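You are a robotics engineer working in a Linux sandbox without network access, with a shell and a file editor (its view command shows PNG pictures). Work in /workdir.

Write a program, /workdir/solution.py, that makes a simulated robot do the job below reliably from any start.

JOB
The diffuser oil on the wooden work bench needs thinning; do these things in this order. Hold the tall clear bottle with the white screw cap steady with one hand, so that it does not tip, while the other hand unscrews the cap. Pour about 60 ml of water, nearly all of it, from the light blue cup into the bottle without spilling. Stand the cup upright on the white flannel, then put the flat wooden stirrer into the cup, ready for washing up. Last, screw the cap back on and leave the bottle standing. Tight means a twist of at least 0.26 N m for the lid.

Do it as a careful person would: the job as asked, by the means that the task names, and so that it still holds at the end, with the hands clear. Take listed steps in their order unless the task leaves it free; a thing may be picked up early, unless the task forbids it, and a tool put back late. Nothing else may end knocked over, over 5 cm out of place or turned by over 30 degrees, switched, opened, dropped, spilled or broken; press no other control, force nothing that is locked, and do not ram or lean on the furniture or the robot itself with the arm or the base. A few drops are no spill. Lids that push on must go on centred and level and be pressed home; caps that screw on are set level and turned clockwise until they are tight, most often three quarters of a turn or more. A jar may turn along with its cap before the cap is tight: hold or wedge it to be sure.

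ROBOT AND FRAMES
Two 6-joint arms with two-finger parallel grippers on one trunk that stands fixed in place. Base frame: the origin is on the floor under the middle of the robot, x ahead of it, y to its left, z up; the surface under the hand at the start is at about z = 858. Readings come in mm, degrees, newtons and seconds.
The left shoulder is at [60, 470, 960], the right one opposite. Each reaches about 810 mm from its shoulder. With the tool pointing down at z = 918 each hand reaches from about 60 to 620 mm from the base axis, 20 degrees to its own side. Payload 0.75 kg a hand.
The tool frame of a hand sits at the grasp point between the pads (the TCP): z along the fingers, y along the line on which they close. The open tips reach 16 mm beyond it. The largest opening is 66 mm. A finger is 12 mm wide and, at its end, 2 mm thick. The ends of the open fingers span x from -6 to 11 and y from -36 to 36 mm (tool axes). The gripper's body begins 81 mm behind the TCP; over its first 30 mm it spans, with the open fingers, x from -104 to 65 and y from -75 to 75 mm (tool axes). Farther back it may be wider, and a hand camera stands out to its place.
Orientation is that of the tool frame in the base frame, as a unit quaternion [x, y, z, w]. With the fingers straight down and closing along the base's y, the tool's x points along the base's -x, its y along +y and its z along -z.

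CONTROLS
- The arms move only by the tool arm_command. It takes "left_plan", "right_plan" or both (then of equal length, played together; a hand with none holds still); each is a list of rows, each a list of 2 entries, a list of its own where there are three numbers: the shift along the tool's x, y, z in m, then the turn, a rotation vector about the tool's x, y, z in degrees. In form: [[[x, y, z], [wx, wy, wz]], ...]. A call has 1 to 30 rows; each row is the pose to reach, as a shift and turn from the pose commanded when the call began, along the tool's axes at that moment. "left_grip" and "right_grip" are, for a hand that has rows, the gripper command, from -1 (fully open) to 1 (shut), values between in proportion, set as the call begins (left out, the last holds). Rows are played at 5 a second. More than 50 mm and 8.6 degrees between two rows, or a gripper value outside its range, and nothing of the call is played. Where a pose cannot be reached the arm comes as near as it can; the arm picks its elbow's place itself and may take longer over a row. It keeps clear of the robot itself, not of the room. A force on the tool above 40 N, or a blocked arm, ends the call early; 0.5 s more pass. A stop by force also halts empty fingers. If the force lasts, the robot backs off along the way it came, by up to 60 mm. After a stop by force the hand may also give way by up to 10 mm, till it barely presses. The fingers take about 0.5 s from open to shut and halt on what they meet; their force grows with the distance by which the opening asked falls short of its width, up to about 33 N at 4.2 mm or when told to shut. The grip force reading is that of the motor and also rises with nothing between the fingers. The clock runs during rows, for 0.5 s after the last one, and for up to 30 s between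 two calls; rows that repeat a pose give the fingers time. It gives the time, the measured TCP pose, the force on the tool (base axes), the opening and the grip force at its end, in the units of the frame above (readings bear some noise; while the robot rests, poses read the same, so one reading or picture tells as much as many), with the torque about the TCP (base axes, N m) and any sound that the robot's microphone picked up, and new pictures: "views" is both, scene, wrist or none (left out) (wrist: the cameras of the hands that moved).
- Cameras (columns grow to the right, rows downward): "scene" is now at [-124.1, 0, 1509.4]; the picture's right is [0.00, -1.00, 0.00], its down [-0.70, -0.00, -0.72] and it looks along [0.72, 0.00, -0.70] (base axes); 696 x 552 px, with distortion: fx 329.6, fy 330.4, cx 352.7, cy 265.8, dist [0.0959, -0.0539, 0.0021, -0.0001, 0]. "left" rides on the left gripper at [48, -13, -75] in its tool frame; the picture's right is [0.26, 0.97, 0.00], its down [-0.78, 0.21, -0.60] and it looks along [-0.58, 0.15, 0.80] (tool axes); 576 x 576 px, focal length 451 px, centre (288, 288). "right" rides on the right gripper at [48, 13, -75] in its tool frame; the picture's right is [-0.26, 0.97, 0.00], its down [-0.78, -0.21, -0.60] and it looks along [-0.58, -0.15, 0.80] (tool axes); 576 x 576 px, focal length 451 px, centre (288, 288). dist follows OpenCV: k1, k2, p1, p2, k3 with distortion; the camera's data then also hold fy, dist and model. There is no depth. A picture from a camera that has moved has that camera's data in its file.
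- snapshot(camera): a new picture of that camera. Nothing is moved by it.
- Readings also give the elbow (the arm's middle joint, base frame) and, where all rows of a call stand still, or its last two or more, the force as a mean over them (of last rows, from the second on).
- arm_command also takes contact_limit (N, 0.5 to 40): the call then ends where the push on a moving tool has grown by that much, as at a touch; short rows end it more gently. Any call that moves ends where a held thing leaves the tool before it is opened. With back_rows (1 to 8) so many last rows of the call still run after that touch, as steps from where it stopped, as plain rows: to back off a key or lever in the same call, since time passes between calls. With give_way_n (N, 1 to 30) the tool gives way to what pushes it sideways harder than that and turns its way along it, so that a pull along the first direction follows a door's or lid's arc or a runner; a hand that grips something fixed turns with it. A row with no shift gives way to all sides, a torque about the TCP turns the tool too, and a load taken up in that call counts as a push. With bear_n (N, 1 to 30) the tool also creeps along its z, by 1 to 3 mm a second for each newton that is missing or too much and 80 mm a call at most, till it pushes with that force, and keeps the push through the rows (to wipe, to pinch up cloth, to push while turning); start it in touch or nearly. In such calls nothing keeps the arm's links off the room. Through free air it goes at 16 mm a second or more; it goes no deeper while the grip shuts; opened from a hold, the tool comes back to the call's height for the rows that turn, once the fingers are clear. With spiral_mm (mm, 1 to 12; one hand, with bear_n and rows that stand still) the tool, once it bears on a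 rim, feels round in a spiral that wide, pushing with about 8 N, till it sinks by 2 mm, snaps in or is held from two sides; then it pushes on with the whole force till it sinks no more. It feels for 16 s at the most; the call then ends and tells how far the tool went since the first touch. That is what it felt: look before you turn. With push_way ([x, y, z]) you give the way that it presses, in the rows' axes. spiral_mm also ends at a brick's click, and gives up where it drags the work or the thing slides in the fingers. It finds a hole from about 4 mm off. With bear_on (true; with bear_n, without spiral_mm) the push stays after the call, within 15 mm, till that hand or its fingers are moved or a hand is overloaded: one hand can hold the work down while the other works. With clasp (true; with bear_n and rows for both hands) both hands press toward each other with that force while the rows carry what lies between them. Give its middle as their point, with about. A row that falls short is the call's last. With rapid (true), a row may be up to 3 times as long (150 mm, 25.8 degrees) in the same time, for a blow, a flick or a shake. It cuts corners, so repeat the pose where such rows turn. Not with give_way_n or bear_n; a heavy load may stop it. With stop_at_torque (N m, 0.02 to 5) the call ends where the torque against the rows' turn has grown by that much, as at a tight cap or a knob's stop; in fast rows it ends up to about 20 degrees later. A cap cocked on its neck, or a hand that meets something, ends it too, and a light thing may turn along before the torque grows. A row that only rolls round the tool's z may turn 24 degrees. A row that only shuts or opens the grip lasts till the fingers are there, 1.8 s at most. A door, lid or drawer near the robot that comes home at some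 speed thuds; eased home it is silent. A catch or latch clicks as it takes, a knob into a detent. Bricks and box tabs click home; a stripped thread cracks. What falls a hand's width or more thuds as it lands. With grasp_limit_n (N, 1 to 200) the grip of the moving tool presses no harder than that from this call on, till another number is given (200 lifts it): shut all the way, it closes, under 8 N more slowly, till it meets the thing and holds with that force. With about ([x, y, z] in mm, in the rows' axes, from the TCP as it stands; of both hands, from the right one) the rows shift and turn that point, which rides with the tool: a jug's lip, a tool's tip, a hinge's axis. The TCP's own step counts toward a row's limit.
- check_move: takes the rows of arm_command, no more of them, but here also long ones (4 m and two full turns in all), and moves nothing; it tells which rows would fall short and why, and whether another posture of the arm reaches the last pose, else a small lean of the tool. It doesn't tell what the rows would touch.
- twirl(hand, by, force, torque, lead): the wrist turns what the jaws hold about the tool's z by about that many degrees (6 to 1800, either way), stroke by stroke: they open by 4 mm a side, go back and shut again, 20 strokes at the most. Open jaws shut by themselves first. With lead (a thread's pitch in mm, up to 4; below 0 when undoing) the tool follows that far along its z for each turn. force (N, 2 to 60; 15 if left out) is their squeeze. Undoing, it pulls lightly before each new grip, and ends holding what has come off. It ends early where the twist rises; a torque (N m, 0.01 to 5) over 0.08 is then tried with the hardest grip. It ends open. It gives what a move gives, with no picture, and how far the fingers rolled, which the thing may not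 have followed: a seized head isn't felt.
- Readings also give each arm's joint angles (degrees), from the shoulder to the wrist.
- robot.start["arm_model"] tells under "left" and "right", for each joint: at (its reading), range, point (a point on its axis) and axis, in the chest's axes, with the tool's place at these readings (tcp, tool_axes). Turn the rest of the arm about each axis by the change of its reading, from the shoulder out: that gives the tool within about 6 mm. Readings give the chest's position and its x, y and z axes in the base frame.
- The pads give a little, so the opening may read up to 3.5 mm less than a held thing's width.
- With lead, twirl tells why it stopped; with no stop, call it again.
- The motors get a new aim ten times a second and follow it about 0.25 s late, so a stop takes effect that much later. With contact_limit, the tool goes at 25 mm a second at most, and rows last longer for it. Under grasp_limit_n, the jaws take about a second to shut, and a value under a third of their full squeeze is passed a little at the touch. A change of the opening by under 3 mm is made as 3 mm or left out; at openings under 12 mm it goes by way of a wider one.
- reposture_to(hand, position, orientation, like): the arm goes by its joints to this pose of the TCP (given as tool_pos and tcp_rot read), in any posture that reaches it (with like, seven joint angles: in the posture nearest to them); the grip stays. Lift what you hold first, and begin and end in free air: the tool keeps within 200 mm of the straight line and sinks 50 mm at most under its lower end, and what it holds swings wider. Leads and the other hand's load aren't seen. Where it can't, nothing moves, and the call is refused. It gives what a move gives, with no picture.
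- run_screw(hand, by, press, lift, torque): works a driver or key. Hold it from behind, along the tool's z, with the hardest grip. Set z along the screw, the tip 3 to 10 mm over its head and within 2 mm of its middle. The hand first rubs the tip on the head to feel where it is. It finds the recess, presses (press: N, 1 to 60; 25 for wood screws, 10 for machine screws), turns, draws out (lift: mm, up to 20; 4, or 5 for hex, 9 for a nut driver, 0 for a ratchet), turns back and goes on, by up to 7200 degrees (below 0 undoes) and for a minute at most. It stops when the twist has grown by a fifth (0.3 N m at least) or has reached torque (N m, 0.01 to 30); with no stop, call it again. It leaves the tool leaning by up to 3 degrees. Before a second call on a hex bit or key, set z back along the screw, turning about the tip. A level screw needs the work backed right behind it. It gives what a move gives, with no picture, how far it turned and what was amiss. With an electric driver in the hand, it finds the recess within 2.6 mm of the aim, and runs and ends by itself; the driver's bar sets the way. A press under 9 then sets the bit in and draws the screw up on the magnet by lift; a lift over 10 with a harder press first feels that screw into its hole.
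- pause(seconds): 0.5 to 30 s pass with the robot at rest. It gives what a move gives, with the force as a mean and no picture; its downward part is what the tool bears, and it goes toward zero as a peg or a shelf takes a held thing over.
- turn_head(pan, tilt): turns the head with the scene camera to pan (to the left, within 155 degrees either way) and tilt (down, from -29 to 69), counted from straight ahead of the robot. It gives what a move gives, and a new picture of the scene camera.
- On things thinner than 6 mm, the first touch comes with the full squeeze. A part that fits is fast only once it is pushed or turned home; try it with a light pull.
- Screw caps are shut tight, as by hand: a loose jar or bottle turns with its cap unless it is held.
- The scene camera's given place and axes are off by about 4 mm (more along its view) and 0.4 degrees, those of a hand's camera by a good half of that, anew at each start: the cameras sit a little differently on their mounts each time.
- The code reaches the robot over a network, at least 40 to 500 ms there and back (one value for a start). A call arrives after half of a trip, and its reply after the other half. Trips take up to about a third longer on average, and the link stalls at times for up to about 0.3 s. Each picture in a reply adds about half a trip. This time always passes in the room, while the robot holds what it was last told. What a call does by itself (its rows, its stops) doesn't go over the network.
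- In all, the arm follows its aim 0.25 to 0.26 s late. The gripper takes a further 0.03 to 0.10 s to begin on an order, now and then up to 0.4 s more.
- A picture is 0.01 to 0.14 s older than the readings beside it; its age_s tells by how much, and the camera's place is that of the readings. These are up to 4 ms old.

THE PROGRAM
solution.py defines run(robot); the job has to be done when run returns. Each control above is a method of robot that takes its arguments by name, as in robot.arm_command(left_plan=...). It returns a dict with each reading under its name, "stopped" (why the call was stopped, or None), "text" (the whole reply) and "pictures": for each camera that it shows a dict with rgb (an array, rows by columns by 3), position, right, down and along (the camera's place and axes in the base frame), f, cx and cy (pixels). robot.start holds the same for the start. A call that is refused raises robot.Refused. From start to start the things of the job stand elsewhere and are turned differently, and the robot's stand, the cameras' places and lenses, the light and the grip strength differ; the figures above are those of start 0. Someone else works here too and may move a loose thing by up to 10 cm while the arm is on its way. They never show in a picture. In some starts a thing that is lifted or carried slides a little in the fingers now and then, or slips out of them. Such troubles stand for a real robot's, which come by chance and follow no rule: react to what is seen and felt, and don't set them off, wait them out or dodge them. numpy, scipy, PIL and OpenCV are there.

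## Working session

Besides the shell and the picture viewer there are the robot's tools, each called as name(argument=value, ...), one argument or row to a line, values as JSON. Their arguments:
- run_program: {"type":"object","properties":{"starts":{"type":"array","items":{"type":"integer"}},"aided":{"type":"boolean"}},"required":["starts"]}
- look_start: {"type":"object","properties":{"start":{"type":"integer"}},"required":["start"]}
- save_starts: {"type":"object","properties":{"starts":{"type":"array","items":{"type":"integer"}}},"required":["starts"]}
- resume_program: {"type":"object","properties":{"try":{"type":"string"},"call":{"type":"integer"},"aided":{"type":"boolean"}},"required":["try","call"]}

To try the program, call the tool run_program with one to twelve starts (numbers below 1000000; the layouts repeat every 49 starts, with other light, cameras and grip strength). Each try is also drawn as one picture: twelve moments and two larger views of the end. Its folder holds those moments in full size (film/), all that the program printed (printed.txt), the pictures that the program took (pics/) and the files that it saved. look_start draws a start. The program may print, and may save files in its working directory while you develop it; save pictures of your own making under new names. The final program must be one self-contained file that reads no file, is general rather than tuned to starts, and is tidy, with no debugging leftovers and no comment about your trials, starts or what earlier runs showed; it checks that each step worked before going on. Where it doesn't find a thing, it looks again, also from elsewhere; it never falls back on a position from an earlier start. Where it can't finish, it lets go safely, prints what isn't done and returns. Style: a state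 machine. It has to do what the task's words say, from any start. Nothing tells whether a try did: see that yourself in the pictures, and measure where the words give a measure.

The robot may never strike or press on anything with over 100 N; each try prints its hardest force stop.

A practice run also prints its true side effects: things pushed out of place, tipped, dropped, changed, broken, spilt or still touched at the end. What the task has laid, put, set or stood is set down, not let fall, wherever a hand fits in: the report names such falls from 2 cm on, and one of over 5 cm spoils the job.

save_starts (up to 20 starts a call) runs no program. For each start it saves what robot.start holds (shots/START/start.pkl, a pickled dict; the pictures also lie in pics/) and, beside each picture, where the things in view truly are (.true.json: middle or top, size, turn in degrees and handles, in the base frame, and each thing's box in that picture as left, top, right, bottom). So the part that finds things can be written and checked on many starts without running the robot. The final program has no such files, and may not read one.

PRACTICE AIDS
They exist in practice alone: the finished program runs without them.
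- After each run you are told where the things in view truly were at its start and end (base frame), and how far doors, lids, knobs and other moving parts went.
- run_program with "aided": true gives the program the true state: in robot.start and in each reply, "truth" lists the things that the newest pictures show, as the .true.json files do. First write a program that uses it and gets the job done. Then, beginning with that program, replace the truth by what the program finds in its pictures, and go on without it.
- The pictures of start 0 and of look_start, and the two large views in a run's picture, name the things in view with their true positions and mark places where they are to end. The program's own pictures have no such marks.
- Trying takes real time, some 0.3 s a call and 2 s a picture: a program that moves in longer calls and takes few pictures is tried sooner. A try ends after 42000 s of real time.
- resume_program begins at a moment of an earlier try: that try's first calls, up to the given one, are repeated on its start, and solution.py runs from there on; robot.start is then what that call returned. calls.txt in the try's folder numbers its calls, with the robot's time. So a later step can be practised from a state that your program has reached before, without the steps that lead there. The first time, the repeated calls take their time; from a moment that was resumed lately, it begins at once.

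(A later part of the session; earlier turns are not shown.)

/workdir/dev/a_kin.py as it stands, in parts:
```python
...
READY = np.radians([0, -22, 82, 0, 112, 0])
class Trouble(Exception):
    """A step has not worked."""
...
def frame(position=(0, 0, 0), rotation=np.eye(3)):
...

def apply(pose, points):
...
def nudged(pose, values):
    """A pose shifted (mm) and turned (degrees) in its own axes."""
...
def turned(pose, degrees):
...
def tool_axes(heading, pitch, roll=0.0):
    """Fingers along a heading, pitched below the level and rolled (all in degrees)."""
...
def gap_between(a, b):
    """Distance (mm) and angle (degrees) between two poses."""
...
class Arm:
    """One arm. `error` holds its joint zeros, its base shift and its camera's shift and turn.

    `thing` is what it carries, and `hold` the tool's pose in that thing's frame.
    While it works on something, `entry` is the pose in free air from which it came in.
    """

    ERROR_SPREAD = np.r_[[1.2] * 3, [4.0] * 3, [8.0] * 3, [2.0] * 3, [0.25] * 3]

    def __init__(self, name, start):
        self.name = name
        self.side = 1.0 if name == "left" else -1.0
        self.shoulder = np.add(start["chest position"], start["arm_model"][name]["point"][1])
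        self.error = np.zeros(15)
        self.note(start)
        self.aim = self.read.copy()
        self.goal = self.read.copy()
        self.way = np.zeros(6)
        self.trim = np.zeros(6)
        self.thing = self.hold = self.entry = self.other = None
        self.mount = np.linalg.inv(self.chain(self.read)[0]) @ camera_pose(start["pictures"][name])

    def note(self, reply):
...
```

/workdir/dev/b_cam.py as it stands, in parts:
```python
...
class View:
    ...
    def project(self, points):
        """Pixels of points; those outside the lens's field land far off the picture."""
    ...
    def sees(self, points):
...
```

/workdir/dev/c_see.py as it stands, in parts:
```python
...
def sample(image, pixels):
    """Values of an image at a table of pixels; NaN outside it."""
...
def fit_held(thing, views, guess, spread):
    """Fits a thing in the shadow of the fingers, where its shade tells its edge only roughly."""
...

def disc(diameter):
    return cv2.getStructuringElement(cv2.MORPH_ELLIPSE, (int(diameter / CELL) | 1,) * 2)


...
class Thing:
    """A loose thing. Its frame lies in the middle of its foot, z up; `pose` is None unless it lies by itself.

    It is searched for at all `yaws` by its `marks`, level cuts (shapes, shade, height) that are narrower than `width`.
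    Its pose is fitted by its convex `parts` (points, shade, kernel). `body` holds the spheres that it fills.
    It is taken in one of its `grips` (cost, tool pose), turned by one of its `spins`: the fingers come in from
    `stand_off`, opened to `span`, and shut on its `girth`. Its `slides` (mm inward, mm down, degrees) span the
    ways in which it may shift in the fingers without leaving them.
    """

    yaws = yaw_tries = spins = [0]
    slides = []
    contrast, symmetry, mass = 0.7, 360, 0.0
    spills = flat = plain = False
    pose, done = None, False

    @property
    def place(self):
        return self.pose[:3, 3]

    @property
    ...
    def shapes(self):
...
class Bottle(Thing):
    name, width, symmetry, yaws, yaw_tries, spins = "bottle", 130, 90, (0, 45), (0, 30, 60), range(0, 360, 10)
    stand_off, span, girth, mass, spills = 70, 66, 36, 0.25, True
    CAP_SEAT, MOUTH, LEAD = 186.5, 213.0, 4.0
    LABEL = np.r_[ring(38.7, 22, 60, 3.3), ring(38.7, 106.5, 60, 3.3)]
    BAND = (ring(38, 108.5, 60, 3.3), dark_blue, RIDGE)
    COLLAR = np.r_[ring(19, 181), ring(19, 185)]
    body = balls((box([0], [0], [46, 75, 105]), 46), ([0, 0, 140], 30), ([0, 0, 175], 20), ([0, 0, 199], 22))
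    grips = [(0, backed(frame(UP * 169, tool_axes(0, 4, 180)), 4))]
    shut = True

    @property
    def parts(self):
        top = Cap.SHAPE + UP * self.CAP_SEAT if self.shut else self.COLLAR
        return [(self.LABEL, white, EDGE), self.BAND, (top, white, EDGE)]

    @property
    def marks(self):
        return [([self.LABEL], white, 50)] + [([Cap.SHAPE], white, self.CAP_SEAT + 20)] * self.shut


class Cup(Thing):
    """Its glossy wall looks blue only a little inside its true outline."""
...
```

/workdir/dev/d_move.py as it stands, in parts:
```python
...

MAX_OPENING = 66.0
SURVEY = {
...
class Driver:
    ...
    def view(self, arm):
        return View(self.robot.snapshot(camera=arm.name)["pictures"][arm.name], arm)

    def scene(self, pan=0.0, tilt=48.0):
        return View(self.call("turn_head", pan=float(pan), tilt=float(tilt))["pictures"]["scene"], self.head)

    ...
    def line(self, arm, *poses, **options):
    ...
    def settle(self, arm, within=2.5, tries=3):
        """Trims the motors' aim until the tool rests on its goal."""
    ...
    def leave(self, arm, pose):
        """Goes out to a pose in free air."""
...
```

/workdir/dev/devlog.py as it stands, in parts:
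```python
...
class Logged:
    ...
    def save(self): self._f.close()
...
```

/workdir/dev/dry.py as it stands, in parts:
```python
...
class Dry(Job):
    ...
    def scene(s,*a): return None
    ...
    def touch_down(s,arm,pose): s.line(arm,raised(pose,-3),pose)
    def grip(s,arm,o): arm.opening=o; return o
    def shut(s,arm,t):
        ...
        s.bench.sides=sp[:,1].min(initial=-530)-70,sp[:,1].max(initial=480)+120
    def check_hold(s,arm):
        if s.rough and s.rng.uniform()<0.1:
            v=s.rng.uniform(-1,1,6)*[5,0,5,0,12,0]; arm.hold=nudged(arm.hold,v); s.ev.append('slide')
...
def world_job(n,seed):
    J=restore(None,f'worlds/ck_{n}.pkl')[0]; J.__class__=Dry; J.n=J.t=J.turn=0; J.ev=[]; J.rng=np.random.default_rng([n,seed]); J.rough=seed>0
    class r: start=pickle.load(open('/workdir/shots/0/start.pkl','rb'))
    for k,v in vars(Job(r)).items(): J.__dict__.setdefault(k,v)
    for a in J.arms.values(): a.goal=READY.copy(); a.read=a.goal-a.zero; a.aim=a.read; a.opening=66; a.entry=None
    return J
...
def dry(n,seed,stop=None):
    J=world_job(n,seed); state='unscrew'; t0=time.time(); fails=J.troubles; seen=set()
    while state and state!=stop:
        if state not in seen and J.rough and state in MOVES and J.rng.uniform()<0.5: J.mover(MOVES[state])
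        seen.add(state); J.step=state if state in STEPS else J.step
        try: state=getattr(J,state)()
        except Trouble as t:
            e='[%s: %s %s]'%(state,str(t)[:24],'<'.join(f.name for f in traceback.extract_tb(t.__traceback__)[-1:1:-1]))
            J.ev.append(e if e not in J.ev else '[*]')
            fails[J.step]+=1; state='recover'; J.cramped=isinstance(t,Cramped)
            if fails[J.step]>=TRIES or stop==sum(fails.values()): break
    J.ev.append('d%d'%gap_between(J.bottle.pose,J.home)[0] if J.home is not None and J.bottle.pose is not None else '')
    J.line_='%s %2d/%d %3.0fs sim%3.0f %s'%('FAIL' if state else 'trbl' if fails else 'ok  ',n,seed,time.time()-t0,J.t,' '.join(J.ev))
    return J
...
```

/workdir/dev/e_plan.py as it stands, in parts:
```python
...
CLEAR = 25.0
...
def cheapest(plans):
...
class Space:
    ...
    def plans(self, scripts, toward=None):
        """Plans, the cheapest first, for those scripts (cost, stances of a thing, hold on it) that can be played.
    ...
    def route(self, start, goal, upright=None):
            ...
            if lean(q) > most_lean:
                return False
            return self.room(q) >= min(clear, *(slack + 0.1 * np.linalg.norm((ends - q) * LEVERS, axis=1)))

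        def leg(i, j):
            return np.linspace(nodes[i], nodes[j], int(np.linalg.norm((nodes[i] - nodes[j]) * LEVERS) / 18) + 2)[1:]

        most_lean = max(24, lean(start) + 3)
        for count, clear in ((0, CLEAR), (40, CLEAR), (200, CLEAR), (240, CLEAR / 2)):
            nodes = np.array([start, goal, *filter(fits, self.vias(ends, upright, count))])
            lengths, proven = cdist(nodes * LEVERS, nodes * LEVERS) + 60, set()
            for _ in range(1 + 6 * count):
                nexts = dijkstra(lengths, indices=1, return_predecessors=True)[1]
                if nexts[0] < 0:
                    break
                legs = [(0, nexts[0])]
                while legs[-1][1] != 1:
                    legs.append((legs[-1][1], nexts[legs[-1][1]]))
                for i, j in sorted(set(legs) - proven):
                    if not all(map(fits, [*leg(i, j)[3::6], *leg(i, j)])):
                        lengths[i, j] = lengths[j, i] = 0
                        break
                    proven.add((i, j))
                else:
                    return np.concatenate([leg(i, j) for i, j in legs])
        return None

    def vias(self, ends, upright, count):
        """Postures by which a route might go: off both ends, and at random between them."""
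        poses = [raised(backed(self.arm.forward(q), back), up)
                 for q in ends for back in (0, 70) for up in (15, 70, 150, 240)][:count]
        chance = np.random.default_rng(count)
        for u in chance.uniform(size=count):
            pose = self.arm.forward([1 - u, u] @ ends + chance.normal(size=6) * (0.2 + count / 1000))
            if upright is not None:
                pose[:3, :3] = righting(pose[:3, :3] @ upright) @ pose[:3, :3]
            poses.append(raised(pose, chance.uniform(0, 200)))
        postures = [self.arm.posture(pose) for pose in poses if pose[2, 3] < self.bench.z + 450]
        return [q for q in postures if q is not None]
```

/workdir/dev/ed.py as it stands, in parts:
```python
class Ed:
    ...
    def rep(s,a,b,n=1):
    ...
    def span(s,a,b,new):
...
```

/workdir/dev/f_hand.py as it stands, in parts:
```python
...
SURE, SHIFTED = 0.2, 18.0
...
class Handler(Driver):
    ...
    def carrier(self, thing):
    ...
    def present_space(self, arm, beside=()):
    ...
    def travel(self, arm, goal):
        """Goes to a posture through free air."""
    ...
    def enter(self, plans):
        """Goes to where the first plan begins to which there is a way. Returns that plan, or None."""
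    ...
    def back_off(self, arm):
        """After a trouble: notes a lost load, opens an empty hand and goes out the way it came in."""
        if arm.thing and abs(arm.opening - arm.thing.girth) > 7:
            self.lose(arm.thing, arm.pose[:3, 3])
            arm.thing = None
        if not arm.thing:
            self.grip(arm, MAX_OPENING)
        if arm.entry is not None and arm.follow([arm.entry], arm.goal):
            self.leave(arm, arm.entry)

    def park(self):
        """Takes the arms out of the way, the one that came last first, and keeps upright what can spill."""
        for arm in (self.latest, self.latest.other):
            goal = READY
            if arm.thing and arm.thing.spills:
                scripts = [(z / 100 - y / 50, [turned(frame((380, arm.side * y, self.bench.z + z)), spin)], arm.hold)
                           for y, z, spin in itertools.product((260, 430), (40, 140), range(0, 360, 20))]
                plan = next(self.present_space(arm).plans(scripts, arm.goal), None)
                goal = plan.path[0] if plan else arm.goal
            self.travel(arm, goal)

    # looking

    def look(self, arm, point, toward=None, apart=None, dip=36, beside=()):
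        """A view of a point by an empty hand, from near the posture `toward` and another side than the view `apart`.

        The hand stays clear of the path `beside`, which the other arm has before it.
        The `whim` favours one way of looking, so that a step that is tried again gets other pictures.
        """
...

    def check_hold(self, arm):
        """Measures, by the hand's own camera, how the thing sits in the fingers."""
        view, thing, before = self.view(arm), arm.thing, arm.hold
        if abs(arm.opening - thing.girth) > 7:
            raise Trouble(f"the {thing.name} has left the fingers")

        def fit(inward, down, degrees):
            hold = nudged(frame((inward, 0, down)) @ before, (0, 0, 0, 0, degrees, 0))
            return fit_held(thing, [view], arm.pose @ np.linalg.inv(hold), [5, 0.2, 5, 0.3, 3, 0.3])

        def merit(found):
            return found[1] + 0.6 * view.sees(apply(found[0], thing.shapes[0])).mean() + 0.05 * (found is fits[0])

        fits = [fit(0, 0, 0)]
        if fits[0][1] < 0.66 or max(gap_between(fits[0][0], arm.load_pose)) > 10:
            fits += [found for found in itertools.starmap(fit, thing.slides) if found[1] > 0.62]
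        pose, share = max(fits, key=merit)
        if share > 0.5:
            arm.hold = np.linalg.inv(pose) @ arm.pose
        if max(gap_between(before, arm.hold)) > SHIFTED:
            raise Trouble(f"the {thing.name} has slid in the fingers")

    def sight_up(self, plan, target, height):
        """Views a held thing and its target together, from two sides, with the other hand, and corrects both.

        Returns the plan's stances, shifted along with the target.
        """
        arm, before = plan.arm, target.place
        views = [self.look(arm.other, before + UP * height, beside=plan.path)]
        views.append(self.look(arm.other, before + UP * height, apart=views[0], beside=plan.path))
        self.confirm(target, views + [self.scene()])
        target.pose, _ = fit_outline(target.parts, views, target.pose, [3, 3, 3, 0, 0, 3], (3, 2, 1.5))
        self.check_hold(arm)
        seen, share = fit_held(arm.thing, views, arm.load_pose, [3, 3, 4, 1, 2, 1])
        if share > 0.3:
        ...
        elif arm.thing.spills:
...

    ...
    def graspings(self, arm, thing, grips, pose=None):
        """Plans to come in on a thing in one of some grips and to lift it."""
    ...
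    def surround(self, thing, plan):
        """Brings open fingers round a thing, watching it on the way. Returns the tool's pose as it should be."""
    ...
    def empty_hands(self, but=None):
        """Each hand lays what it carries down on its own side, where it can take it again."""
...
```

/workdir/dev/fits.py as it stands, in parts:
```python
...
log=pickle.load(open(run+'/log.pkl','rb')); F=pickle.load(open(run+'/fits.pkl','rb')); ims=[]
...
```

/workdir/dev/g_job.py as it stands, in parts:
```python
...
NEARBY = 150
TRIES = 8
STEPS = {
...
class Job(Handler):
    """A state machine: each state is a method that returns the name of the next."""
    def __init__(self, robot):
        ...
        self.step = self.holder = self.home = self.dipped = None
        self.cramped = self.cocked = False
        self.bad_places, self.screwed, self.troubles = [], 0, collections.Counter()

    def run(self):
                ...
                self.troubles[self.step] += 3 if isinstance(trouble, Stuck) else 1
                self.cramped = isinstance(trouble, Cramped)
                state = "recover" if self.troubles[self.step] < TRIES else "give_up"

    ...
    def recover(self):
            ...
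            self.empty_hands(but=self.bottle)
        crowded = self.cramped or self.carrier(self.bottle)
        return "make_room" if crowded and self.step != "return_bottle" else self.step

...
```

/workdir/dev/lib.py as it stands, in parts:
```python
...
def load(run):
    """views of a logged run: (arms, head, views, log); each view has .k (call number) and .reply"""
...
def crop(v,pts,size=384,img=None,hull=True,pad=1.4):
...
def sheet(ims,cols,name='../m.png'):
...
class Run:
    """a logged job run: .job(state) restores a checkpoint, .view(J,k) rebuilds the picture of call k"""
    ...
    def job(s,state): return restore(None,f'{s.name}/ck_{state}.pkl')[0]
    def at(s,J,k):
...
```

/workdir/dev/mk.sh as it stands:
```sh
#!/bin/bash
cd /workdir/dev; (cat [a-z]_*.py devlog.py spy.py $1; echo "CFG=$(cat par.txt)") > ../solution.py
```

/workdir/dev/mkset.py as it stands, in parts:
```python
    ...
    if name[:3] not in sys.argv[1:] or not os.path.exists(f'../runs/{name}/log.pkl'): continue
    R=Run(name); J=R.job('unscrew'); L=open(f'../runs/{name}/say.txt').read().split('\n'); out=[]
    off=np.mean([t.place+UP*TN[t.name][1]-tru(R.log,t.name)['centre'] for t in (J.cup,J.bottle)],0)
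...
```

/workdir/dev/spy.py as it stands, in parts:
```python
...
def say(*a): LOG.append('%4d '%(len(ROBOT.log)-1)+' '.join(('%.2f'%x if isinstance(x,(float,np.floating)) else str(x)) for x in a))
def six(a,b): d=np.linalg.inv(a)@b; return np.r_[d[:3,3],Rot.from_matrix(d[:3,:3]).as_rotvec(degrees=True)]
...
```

```bash
cd /workdir/dev; python - <<'E'
import pickle
L=pickle.load(open('/workdir/runs/039_start40/log.pkl','rb'))
print([(k,L[k][2]['left_grip_width'],L[k][2]['right_grip_width'],L[k][2]['left_grip_force'],L[k][2]['right_grip_force'],L[k][2]['clock']) for k in (198,199,200)])
E
grep -h " shut " ../runs/03[89]*/say.txt | awk '{print $4,$5}' | sort -k1,1 -k2,2n | awk '{if(!($1 in lo))lo[$1]=$2; hi[$1]=$2; n[$1]++} END{for(k in lo)print k,lo[k],hi[k],n[k]}'; grep -h " shut .* bottle" ../runs/03[89]*/say.txt | awk '{print $5}' | sort -n | tr '\n' ' '; ./S 039_start40 215 235; python fits.py 039_start40 330 4 195 197 p193; cp ../m.png ../m0.png; python fits.py 039_start42 330 4 193 p135; python - <<'E'
from PIL import Image; import numpy as np
Image.fromarray(np.vstack([np.array(Image.open('/workdir/m0.png')),np.array(Image.open('/workdir/m.png'))])).save('/workdir/m.png')
E
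```

```text
[(198, 65.9, 36.3, 0.1, 32.9, 425.8), (199, 40.2, 36.3, 32.5, 32.8, 427.3), (200, 65.9, 36.3, 0.0, 32.8, 429.7)]
cap 33.60 36.50 211
stirrer 10.50 10.90 19
cup 56.70 57.80 30
bottle 33.30 38.60 39
33.30 33.90 34.00 34.00 34.00 34.10 34.60 34.60 35.10 35.20 35.20 35.30 35.30 35.40 35.60 35.60 35.70 35.70 35.90 35.90 35.90 36.20 36.30 36.30 36.30 36.60 36.60 36.80 36.90 36.90 37.10 37.40 37.40 37.70 37.80 38.00 38.20 38.20 38.60 -- 039_start40
 217 locate bottle [431.1 -65.3 858.1] 0.86 [ 0.6 1. -1.6]
 219 fit_near fit [-0.7 -0.9 -0.7 -0. 0. 0.4] 0.83 
 221 fit_near fit [ 0.3 -0.1 -0.6 -0. 0. 0.4] 0.80 
 223 shut left bottle 38.60 [ 0.3 0.2 1.1 0.2 0.1 -0. ]
 225 fit held cap [ 0.3 0. -0.2 -0.4 -0.1 -0.3] 0.62
 227 hook True 
 234 == tighten 4218s
```

View /workdir/m.png

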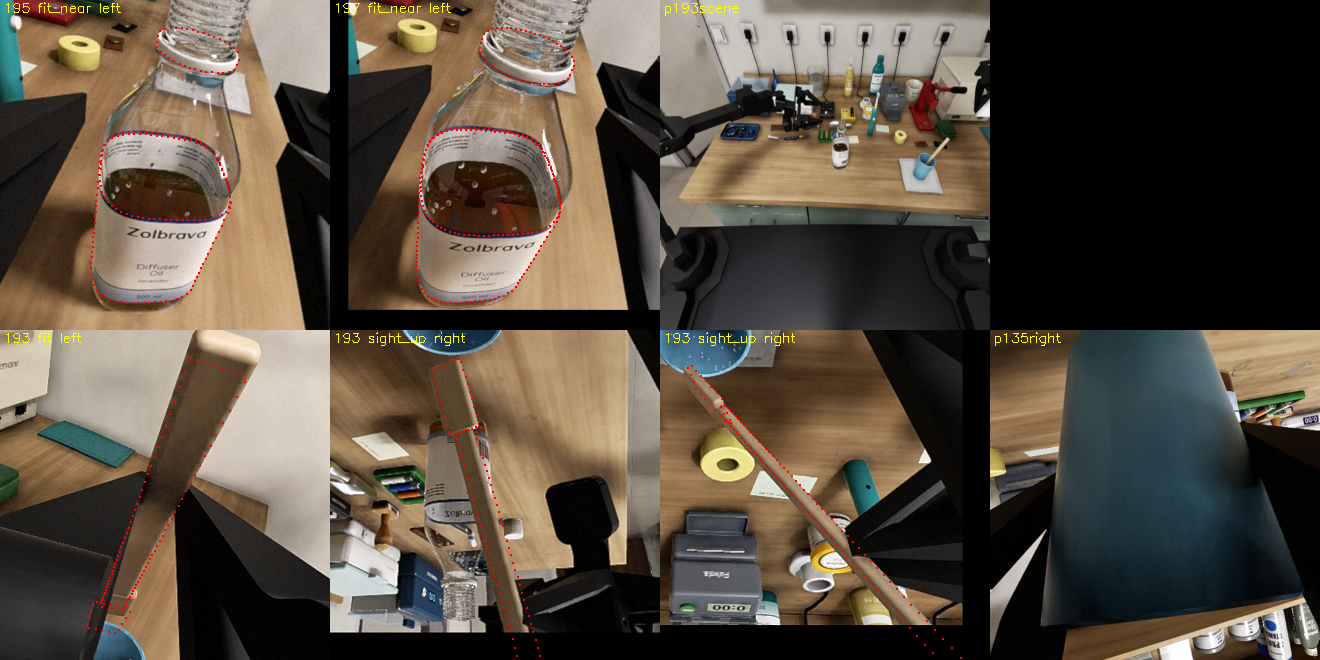

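```bash
cd /workdir/dev; mkdir -p ../bak9; cp [a-z]_*.py ../bak9/; python - <<'E'
import pickle,glob,re
for f in glob.glob('/workdir/runs/0[23]*/say.txt'):
    for l in open(f):
        if 'STOP' in l and 'left the tool' in l:
            try: L=pickle.load(open(f[:-7]+'log.pkl','rb'))
            except Exception: continue
            k=int(l.split()[0]); h='left' if 'left hand' in l else 'right'
            print(f[14:-8],k,[L[j][2].get(h+'_grip_width') for j in (k-2,k,k+1)])
E
```

```text
037_start38 190 [65.9, 0.0, 65.9]
028_start9 88 [57.7, 34.7, 65.7]
039_start47 172 [10.9, 0.0, 66.0]
031_start37 152 [40.0, 0.0, 0.0]
034_start24 141 [40.0, 0.0, 65.9]
037_start31 83 [57.4, 0.0, 65.8]
```

```bash
cd /workdir/dev; python - <<'E'
from ed import Ed
with Ed('a_kin.py') as e:
    e.rep('''    While it works on something, `entry` is the pose in free air from which it came in.
''','''    While it works on something, `entry` is the pose in free air from which it came in.
    `passed` holds the corners of its last routes, by which it can always go back.
''')
    e.rep("        self.thing = self.hold = self.entry = self.other = None\n","        self.thing = self.hold = self.entry = self.other = None\n        self.passed = collections.deque(maxlen=16)\n")
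with Ed('e_plan.py') as e:
    e.rep("((0, CLEAR), (40, CLEAR), (200, CLEAR), (240, CLEAR / 2))","((0, CLEAR), (40, CLEAR), (200, CLEAR), (240, CLEAR / 2), (60, CLEAR / 4))")
    e.rep("                    return np.concatenate([leg(i, j) for i, j in legs])","                    self.arm.passed.extend(nodes[i] for i, _ in legs)\n                    return np.concatenate([leg(i, j) for i, j in legs])")
    e.rep('"""Postures by which a route might go: off both ends, and at random between them."""','"""Postures by which a route might go: off both ends, at random between them, and where the arm has been."""')
    e.rep("return [q for q in postures if q is not None]","return [q for q in postures if q is not None] + list(self.arm.passed)[:count]")
with Ed('c_see.py') as e:
    e.rep("`stand_off`, opened to `span`, and shut on its `girth`. Its `slides` (mm inward, mm down, degrees) span the\n    ways in which it may shift in the fingers without leaving them.","`stand_off`, opened to `span`, and shut on its `girth`, give or take the `leeway`.\n    Its `slides` (mm inward, mm down, degrees) span the ways in which it may shift in the fingers.")
    e.rep("contrast, symmetry, mass = 0.7, 360, 0.0","contrast, symmetry, mass, leeway = 0.7, 360, 0.0, 4")
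    e.rep("stand_off, span, girth, mass, spills = 70, 66, 36, 0.25, True","stand_off, span, girth, leeway, mass, spills = 70, 66, 37.5, 6, 0.25, True")
with Ed('d_move.py') as e:
    e.rep("MAX_OPENING = 66.0","MAX_OPENING, EMPTY = 66.0, 3.0")
with Ed('f_hand.py') as e:
    e.rep("if arm.thing and abs(arm.opening - arm.thing.girth) > 7:","if arm.thing and self.grip(arm, 0) < EMPTY:")
    e.span('    def park(self)','    # looking','''    def retire(self, arm):
        """Takes an arm out of the way, and keeps upright what can spill."""
        if arm.thing and arm.thing.spills:
            scripts = [(z / 100 - y / 50, [turned(frame((380, arm.side * y, self.bench.z + z)), spin)], arm.hold)
                       for y, z, spin in itertools.product((260, 430), (40, 140), range(0, 360, 20))]
            self.enter(self.present_space(arm).plans(scripts, arm.goal))
        else:
            self.travel(arm, READY)

    def park(self):
        """Retires both arms; if it can, the one that came last goes first."""
        first = self.latest
        try:
            self.retire(first)
        except Cramped:
            first = first.other
            self.retire(first)
        self.retire(first.other)

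''')
    e.span('    def check_hold','    def sight_up','''    def check_hold(self, arm):
        """Measures how the thing sits in the fingers, by the hand's own camera if that can tell."""
        view, thing, before = self.view(arm), arm.thing, arm.hold
        if arm.opening < EMPTY:
            raise Trouble(f"the {thing.name} has left the fingers")

        def fit(inward, down, degrees):
            hold = nudged(frame((inward, 0, down)) @ before, (0, 0, 0, 0, degrees, 0))
            return fit_held(thing, [view], arm.pose @ np.linalg.inv(hold), [5, 0.2, 5, 0.3, 3, 0.3])

        def merit(found):
            return found[1] + 0.6 * view.sees(apply(found[0], thing.shapes[0])).mean() + 0.05 * (found is first)

        pose, share = first = fit(0, 0, 0)
        if share < 0.66 or max(gap_between(pose, arm.load_pose)) > 10:
            slid = [found for found in itertools.starmap(fit, thing.slides) if found[1] > 0.62]
            pose, share = max([first, *slid], key=merit)
            if thing is self.cup and share < 0.8:
                pose, share = self.view_cup(arm)
        if share > 0.5:
            arm.hold = np.linalg.inv(pose) @ arm.pose
        if max(gap_between(before, arm.hold)) > SHIFTED:
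            raise Trouble(f"the {thing.name} has slid in the fingers")

    def view_cup(self, arm):
        """Fits the held cup, however it hangs in the fingers, to views by the other hand and the head."""
        posture, point = arm.other.goal, arm.pose[:3, 3]
        views = [self.scene(), self.look(arm.other, point)]
        views.append(self.look(arm.other, point, apart=views[1]))
        self.travel(arm.other, posture)
        return fit_hanging(self.cup, views, arm.pose)

''')
with Ed('c_see.py') as e:
    e.rep('def disc(','''def fit_hanging(thing, views, tool):
    """Fits a thing that may be pinched anywhere and have swung by any angle between the fingers."""
    shape, shade, _ = thing.parts[0]
    low, high = shape.min(0), shape.max(0)
    holds = [frame((x, 0, z), tool_axes(0, pitch)) for x, z, pitch in itertools.product(
        np.linspace(low[0], high[0], 12), np.linspace(low[2], high[2], 16), range(-60, 125, 7))]
    poses = tool @ np.linalg.inv(holds)
    cores = thing.body[:, :3] @ poses[:, :3, :3].transpose(0, 2, 1) + poses[:, None, :3, 3]
    scores = sum(np.nan_to_num(sample(shade(view), view.project(cores)), nan=0.7).sum(1) for view in views)
    return max((fit_held(thing, views, pose, [4, 3, 4, 1, 4, 1]) for pose in poses[np.argsort(-scores)[:40:8]]),
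               key=lambda fit: fit[1])


def disc(''')
with Ed('g_job.py') as e:
    e.rep("TRIES = 8","TRIES = 10")
    e.rep('''        self.cramped = self.cocked = False
        self.bad_places, self.screwed, self.troubles = [], 0, collections.Counter()
''','''        self.cramps = self.screwed = 0
        self.bad_places, self.cocked, self.troubles = [], False, collections.Counter()
''')
    e.rep("self.cramped = isinstance(trouble, Cramped)","self.cramps = (self.cramps * (self.troubles[self.step] > 1) + 1) * isinstance(trouble, Cramped)")
    e.rep("crowded = self.cramped or self.carrier(self.bottle)","crowded = self.cramps > 1 or self.carrier(self.bottle)")
E
sed -i 's/J.cramped=isinstance(t,Cramped)/J.cramps=(J.cramps*(fails[J.step]>1)+1)*isinstance(t,Cramped)/; s/a.entry=None$/a.entry=None; a.passed=collections.deque(maxlen=16)/; s/    def grip(s,arm,o): arm.opening=o; return o/    def grip(s,arm,o): arm.opening=o or arm.opening; return arm.opening/' dry.py
cat > t36.py <<'E'
from lib import *
from multiprocessing import Pool
def f(name):
    R=Run(name); out=[]; L=[l.split() for l in open(f'../runs/{name}/say.txt')]
    J=R.job('pour')
    for i,w in enumerate(L):
        k=int(w[0])
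        if w[1:3]==['locate','flannel'] and k>30 and R.log[k-1][0]=='snapshot': ks=[k,k-1]
        elif w[1:4]==['sight_up','held','cup']: ks=[j for j in range(k-7,k) if R.log[j][0] in('snapshot','turn_head')][-3:][::-1]
        else: continue
        V=[R.view(J,j) for j in ks]; arm=V[1].carrier.other; R.at(J,k); t0=time.process_time()
        p,s=fit_hanging(J.cup,V,arm.pose); h=np.linalg.inv(p)@arm.pose
        im=crop(V[1],apply(p,J.cup.shapes[0]),200,pad=1.6); txt='%s %d %s %d %.2f'%(name[9:],len(V),h[:3,3].round().astype(int),np.degrees(np.arctan2(-h[2,2],h[0,2])),s)
        cv2.putText(im,txt,(2,12),0,.4,(255,255,0),1); out.append((im,time.process_time()-t0))
    return out
with Pool(2) as p: A=sum(p.map(f,[f'039_start{s}' for s in range(40,49)]+[f'038_start{s}' for s in (22,32,34,35,36,38,39)],1),[])
print(np.mean([a[1] for a in A])); sheet([a[0] for a in A],7)
E
python t36.py
```

```text
1.3041772000285712
```

View /workdir/m.png

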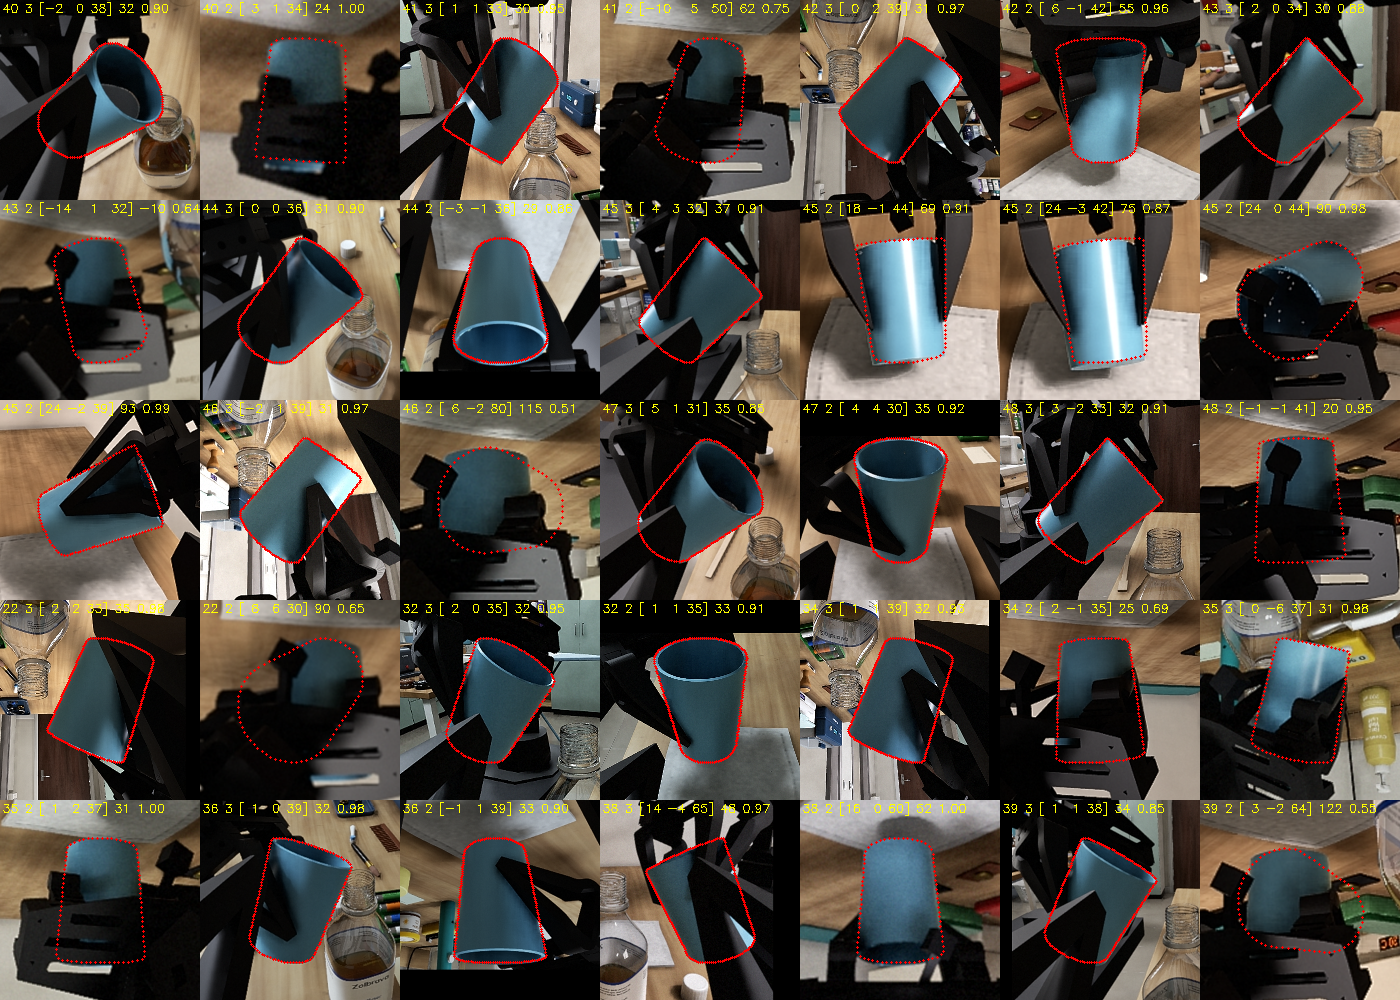

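```bash
cd /workdir/dev; grep "cup\|==" ../runs/038_start38/say.txt | awk '!($2=="fit" && $1==p && $NF<0.7){print} {p=$1}' | cut -c1-100 | sed 's/  */ /g' | sed -n '6,32p'; python t26.py cup check_hold
```

```text
 46 == unscrew 252s
 51 == recover 267s
 72 locate cup [517.1 229.9 866.1] 0.98 [-0.4 -0.1 0.1]
 72 == make_room 325s
 92 == unscrew 409s
 135 == pour 574s
 149 locate cup [517.8 229.9 866.2] 1.02 [0.6 0.1 0.1]
 151 fit_near held cup [-0.2 -1.1 1. 0. 0. 0. ] 0.88
 153 fit_near held cup [ 0. -0.2 0.1 0. 0. -0. ] 0.88
 155 shut left cup 57.50 [-0.4 1.1 0.7 0.1 0.1 0. ]
 157 fit held cup [-0. 0.3 -1.7 1. -1.4 0.1] 0.87
 159 fit held cup [ 0.2 0. 0. -0.2 -0.4 -0.3] 0.78
 172 locate cup [471.2 87.5 864.1] 0.89 [ 1.2 -2.5 -1.8]
 174 fit_near held cup [0.8 0.9 0.7 0. 0. 0. ] 0.87
 176 fit_near held cup [-0.4 -0.5 -0.3 0. 0. -0. ] 0.84
 178 shut right cup 57.30 [-2.3 0.6 -0.6 -0.4 -0.1 -0. ]
 180 fit held cup [ -2.9 0.5 -7. 0.1 -15.6 -0.7] 0.88
 180 fit held cup [ -2.9 0.5 -7. 0.1 -15.6 -0.7] 0.88
 180 fit held cup [-13.3 0.4 -0.6 -0.5 -3.2 -0.4] 0.95
 180 fit held cup [-21.2 0.2 1. -0.6 9.1 -0.5] 0.91
 180 fit held cup [ 5.6 0.3 -18.2 0.2 -13.2 0. ] 0.77
 180 fit held cup [ -8.5 -0. -18.3 0.1 -2.2 -0. ] 0.93
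 180 fit held cup [ 5.6 -0.2 -4.2 -0.3 -13. -0.2] 0.75
 180 fit held cup [-8.5 0.1 -4.4 0.2 -2.1 0.1] 0.91
 180 fit held cup [-23.3 0. -1.1 0.2 10.1 -0.4] 0.91
 180 fit held cup [ 5.5 0.3 9.9 0.2 -13.1 -0. ] 0.73
 180 fit held cup [-8.4 0.1 9.5 0.2 -2.2 0.4] 0.93
check_hold 139 med [-0.   0.1 -0.3] err [1.7 3.  3.9 5.4] tilt [1.2 2.2 2.7 3.1] share [64.4 71.7 73.5 83.1] 0.23s
```

```bash
cd /workdir/dev; grep "cup\|==" ../runs/038_start38/say.txt | awk '$1>180 && $1<215' | awk '!($2=="fit" && $1==p){print} {p=$1}' | cut -c1-100 | sed 's/  */ /g'; python - <<'E'
from lib import *
R=Run('038_start38'); J=R.job('stand_cup'); a=J.carrier(J.cup); h=a.hold; print(h[:3,3],np.degrees(np.arctan2(-h[2,2],h[0,2])),[(k,R.log[k][2].get('right_grip_width')) for k in range(178,192) if 'right_grip_width' in R.log[k][2]])
for n,k,hd in (('038_start33',151,'left'),('038_start35',105,'right'),('039_start42',134,'right')):
    R=Run(n); J=R.job('recover') if n!='038_start33' else None; print(n,[R.log[j][2].get(hd+'_grip_width') for j in (k-1,k,k+2)],end=' ')
    if J: h=J.carrier(J.cup).hold; print(h[:3,3],np.degrees(np.arctan2(-h[2,2],h[0,2])))
E
python fits.py 038_start38 330 4 p180 188
```

```text
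 187 fit held cup [-1.7 0.1 7.4 0.2 -3.3 -0.5] 0.87
 187 sight_up held cup [ 2.4 -0.4 -9. 0.6 2.9 -0.5] 0.85
 189 == stand_cup 746s
 194 fit held cup [-0.7 0.6 4.3 0.1 -6.8 0.2] 0.91
 206 locate cup [ 455.7 -310.7 868.8] 0.84 [ 1.2 -2. -4.4]
 206 == dip_stirrer 807s
[14.6  0.9 43. ] 47.96420529448183 [(178, 57.3), (179, 58.8), (181, 57.8), (182, 57.8), (183, 57.8), (186, 57.8), (188, 57.8), (189, 57.8), (190, 57.1), (191, 57.1)]
038_start33 [57.4, 59.2, 59.2] 038_start35 [57.4, 58.6, 58.6] [10.3  0.4 53.6] 58.40757099601579
039_start42 [57.2, 57.6, 57.6] [ 5.9 -0.8 42.6] 59.845046855406274
```

View /workdir/m.png

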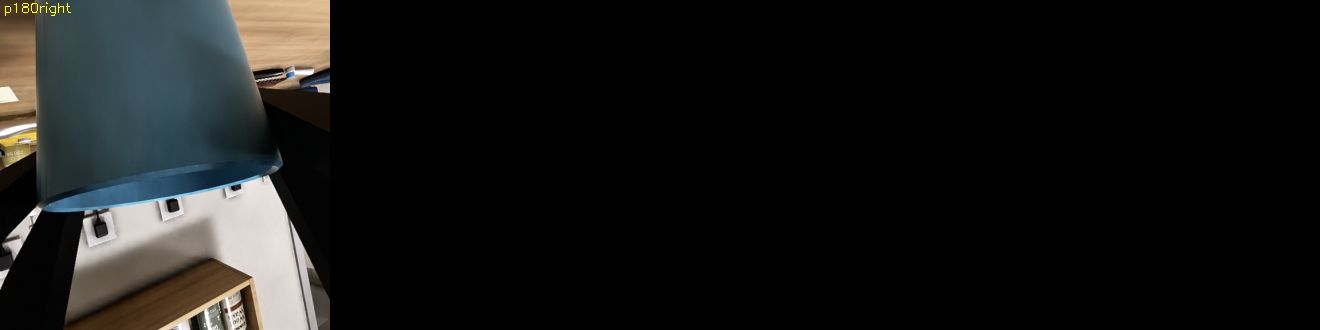

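```bash
cd /workdir/dev; cat > t37.py <<'E'
from lib import *
for r in sorted(os.listdir('../runs')):
    if not '034'<r<'1' or not os.path.exists(f'../runs/{r}/log.pkl'): continue
    R=Run(r); L=[l.split() for l in open(f'../runs/{r}/say.txt')]; o=[]
    for i,w in enumerate(L):
        if len(w)>3 and w[1]=='shut' and w[3]=='cup':
            k=int(w[0]); ws=[]
            for n,kw,rep in R.log[k:]:
                if kw.get(w[2]+'_grip',1)<1: break
                if w[2]+'_grip_width' in rep: ws.append(rep[w[2]+'_grip_width'])
            d=np.array(ws)-ws[0]; o.append('%.1f/%.1f'%(d.min(),d.max()))
    print(r[1:3]+'.'+r[9:],*o,end=' | ')
E
python t37.py
```

```text
34.20 -0.3/0.0 0.0/0.0 | 34.21 0.0/0.0 0.0/0.0 | 34.22 -1.3/0.0 0.0/0.0 | 34.23 -3.1/0.0 0.0/0.0 | 34.24 -4.4/0.0 | 34.25 -0.3/0.0 0.0/0.0 | 34.26 -2.5/0.0 0.0/0.0 | 34.27 -0.3/0.0 0.0/0.0 | 35.27 | 36.27 | 37.28 0.0/0.0 | 37.31 -57.4/0.0 | 37.32 -0.3/0.0 | 37.33 -0.2/0.0 | 37.34 -0.4/0.0 | 37.35 -0.2/0.0 -0.2/0.0 | 37.36 -0.5/0.0 | 37.38 -0.2/0.0 0.0/0.0 0.0/0.0 0.0/0.0 0.0/1.9 0.0/1.5 -1.0/0.0 | 38.22 -1.0/0.0 -2.9/0.0 | 38.32 -0.3/0.0 | 38.33 0.0/1.8 | 38.34 -0.4/0.0 0.0/0.0 | 38.35 0.0/0.0 -0.1/1.2 0.0/0.0 | 38.36 0.0/0.0 | 38.38 0.0/0.0 -1.0/1.5 | 38.39 0.0/0.0 0.0/0.0 | 39.40 -0.4/0.0 0.0/0.0 | 39.41 -0.3/0.0 -0.2/0.0 | 39.42 -1.4/0.0 0.0/0.4 | 39.43 0.0/0.0 0.0/0.0 | 39.44 -0.4/0.0 | 39.45 -2.1/0.0 -5.7/0.0 | 39.46 -0.2/0.0 0.0/0.0 | 39.47 -2.7/0.0 | 39.48 -0.2/0.0 0.0/0.0 | 
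```

```bash
cd /workdir/dev; cat > t38.py <<'E'
from lib import *
for r in sys.argv[1:]:
    R=Run(r); T=open(f'../runs/{r}/say.txt').read().split('\n')[:-1]; L=[l.split() for l in T]; print(r)
    w=next(w for w in L if len(w)>3 and w[1]=='shut' and w[3]=='cup'); k=int(w[0]); o=[]
    for j,(n,kw,rep) in enumerate(R.log[k:],k):
        if kw.get(w[2]+'_grip',1)<1: break
        if w[2]+'_plan' in kw: o.append('%d:%.1f'%(j,rep[w[2]+'_grip_width']))
    print(*o)
    for l,x in zip(T,L):
        if k<=int(x[0])<=j and 'held' in x: print('  ',' '.join(x))
E
python t38.py 039_start47 039_start45 039_start42 034_start24
```

```text
039_start47
91:57.3 92:57.3 94:55.4 96:55.4 103:55.4 105:55.4 107:55.3 109:55.3 114:55.3 115:54.6 116:54.6 117:54.6 118:54.6 119:54.6
   93 fit held cup [ 0.8 -0.4 -2. -0.3 -0.8 -0.1] 0.83
   95 fit held cup [-4. 0.3 5. -0.2 0.3 -0.1] 0.89
   102 fit held cup [-1. -0.1 0.5 0.1 0.2 0.1] 0.94
   102 sight_up held cup [ 1.9 -1.5 1.8 0.4 -2.9 0.2] 0.81
   104 watch_hold held cup [-1. 0. -1.2 -0.2 1.3 -0.2] 0.91
   106 watch_hold held cup [ 0.3 0.2 -2. 0.8 -0.4 0.1] 0.97
   113 fit held cup [-1.2 1.5 -2. -0.7 2.5 0.1] 0.95
039_start45
92:57.5 93:56.1 95:55.9 97:55.9 104:55.9 105:55.9 107:55.6 109:55.4 111:55.4 113:55.4 114:55.4 115:55.4 116:55.4 117:55.4
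   94 fit held cup [-2.7 -0.1 -0.6 -0.4 -1.1 0.2] 0.88
   96 fit held cup [-0.8 0.1 0.4 0.1 0.8 -0. ] 0.83
   103 fit held cup [-0.2 -0.2 0.3 -0.3 -0.6 -0. ] 0.94
   103 sight_up held cup [ 2.2 -3.7 2.8 0.4 -3.4 0. ] 0.86
   106 watch_hold held cup [ 0.7 0. 0.3 0. -0.5 0. ] 0.88
   108 watch_hold held cup [-0.1 0.5 -1.5 0.4 -0.7 -0.1] 0.88
   112 fit held cup [-2.1 3.6 -3.2 -1.1 4.2 0.2] 0.86
039_start42
98:57.2 99:57.2 101:57.2 103:57.2 109:56.9 110:56.9 112:56.5 114:55.8 116:55.8 118:55.8 119:55.8 120:55.8 121:55.8
   100 fit held cup [-1.1 0.5 -1.6 0.5 -0.2 0.2] 0.82
   102 fit held cup [-0.3 -0.1 -0. 0. 0.3 0. ] 0.90
   108 fit held cup [ 0. 0.1 -0.1 0. -0. 0. ] 0.91
   108 sight_up held cup [ 1.3 -2.3 -2.8 0.5 0.5 -0.3] 0.98
   111 watch_hold held cup [ 0.3 0.1 0.9 -0.1 -1.3 -0. ] 0.98
   113 watch_hold held cup [ 1.5 0.9 0.6 -0.7 -1.2 -0.1] 0.84
   117 fit held cup [-1.3 1.9 8.3 -2.4 -0.5 0.1] 0.84
034_start24
90:56.6 91:56.6 93:56.6 94:55.1 101:55.1 102:55.1 103:55.1 105:55.1 108:52.9 110:52.5 115:52.5 116:52.5 117:52.5 118:52.5 119:52.2
   92 check_hold held cup [ 0.3 -0.1 -2.5 -0.4 0.1 -0.1] 0.71
   100 check_hold held cup [-5.3 -0.2 1.5 0.1 1.7 -0. ] 0.84
   100 sight_up held cup [ 0.4 -0. 1. -0.6 -3.5 0. ] 0.96
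   104 watch_hold held cup [-0. -0. -0.8 -0. 0.5 -0. ] 1.00
   107 watch_hold held cup [-3.2 0. 4.1 -0. 1.9 -0. ] 0.97
   114 check_hold held cup [-0.5 -0.2 9.2 0.2 -2.1 -0. ] 0.95
```

```bash
cd /workdir/dev; cat > t39.py <<'E'
from lib import *
from multiprocessing import Pool
def f(r):
    R=Run(r); L=[l.split() for l in open(f'../runs/{r}/say.txt')]; J=R.job('unscrew'); out=[]
    for k in sorted({int(w[0]) for w in L if w[1] in('fit','check_hold') and w[2:4]==['held','cup']}):
        v=R.view(J,k); a=v.carrier
        p,s=max((fit_held(J.cup,[v],a.pose@np.linalg.inv(h),[5,.2,5,.3,3,.3]) for _,h in Cup.grips),key=lambda f:f[1]); h=np.linalg.inv(p)@a.pose
        if s>.75: out.append((h[0,3],h[2,3],np.degrees(np.arctan2(-h[2,2],h[0,2])),a.opening))
    return out
with Pool(2) as p: A=np.array(sum(p.map(f,[r for r in sorted(os.listdir('../runs')) if '031'<r<'1' and os.path.exists(f'../runs/{r}/log.pkl') and os.path.exists(f'../runs/{r}/ck_unscrew.pkl')],1),[]))
A=A[abs(A[:,2]-32)<7]; d=A[:,3]-(57+(A[:,1]-2)*0.112)
for x in range(-8,14,2):
    m=(A[:,0]>=x)&(A[:,0]<x+2)
    if m.any(): print(x,m.sum(),np.percentile(d[m],[0,25,50,75,100]))
E
python t39.py; python - <<'E'
import sys; sys.path.insert(0,'/workdir/dev')
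from lib import *
R=Run('039_start45'); J=R.job('pour'); ims=[]
for k in (135,227,100):
    if R.log[k][0]!='snapshot': k-=1
    v=R.view(J,k); a=v.carrier.other
    pts=apply(a.pose,[(0,s*(a.opening/2+1.5),z) for s in(1,-1) for z in (-20,-10,0,10,16)])
    ims.append(crop(v,pts,480,img=(255*(v.rgb/255.)**.5).astype(np.uint8),hull=False,pad=1.8))
sheet(ims,3,'/workdir/m.png')
E
```

```text
-4 4 [-3.5 -3.2 -3.1 -3.  -3. ]
-2 43 [-4.2 -3.7 -3.4 -3.3 -2.9]
0 134 [-4.8 -3.9 -3.6 -3.5 -3. ]
2 11 [-5.2 -4.6 -4.4 -3.9 -3.6]
4 8 [-5.6 -5.4 -4.9 -4.7 -4.3]
6 5 [-6.5 -6.1 -6.  -5.8 -5.7]
10 1 [-6.6 -6.6 -6.6 -6.6 -6.6]
```

View /workdir/m.png

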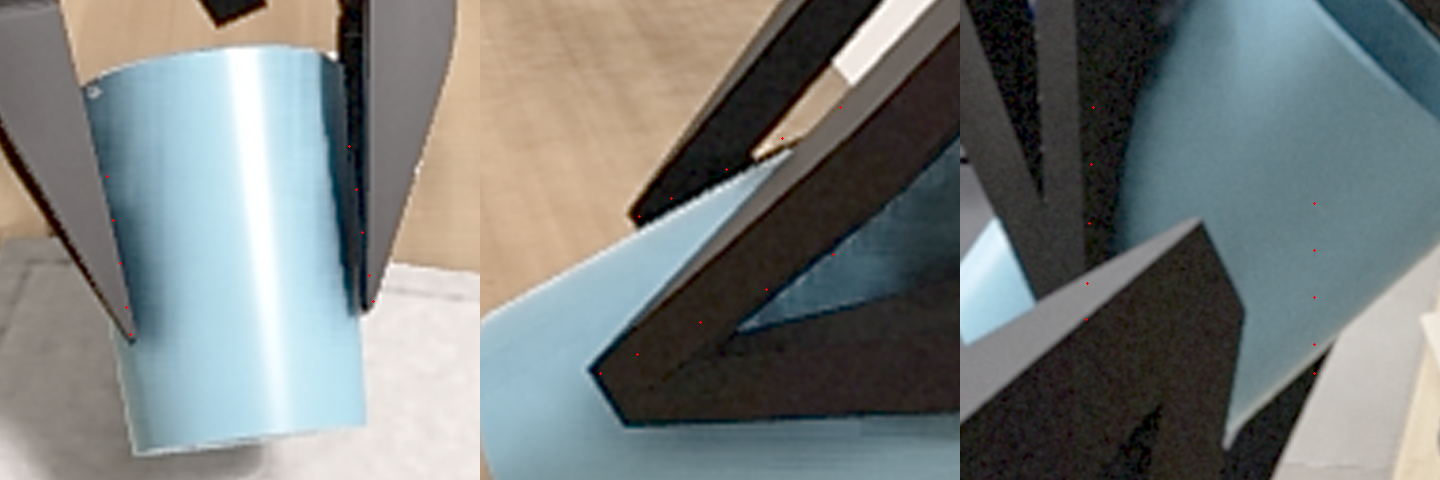

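```bash
cd /workdir/dev; grep "== pour" ../runs/039_start43/say.txt; cat > exp20.py <<'E'
def _pour(self):
    for a in self.arms.values(): a.passed=collections.deque(maxlen=16)
    self.empty_hands()
    for thing in (self.cup,self.cap):
        plan=cheapest(next(self.graspings(a,thing,thing.grips[:1]),None) for a in self.arms.values())
        self.surround(thing,plan); arm=plan.arm
        for x in (-21,-18,-15,-12,-9,-6,-3,0,3,6,9):
            st=frame(thing.place,plan.stances[1][:3,:3])
            self.line(arm,st@frame((x,0,-x*0.4))@plan.hold,speed=50.); self.settle(arm,1.5)
            w=self.grip(arm,0); w2=self.grip(arm,0); p,s=fit_held(thing,[self.view(arm)],st,[3,1,1,.3,1,0])
            print(thing.name,x,(np.linalg.inv(p)@arm.pose)[:3,3],w,w2,six(st,p)[[0,4]],round(s,2))
            thing.pose=frame([*p[:2,3],thing.place[2]]); self.grip(arm,thing.span)
        self.leave(arm,arm.entry); self.park()
Job.pour=_pour
E
echo "{'ck':'039_start43/ck_pour.pkl','state':'pour','fix':'exp20.py'}" > par.txt; ./mk.sh main.py
```

```text
  61 == pour 332s
```

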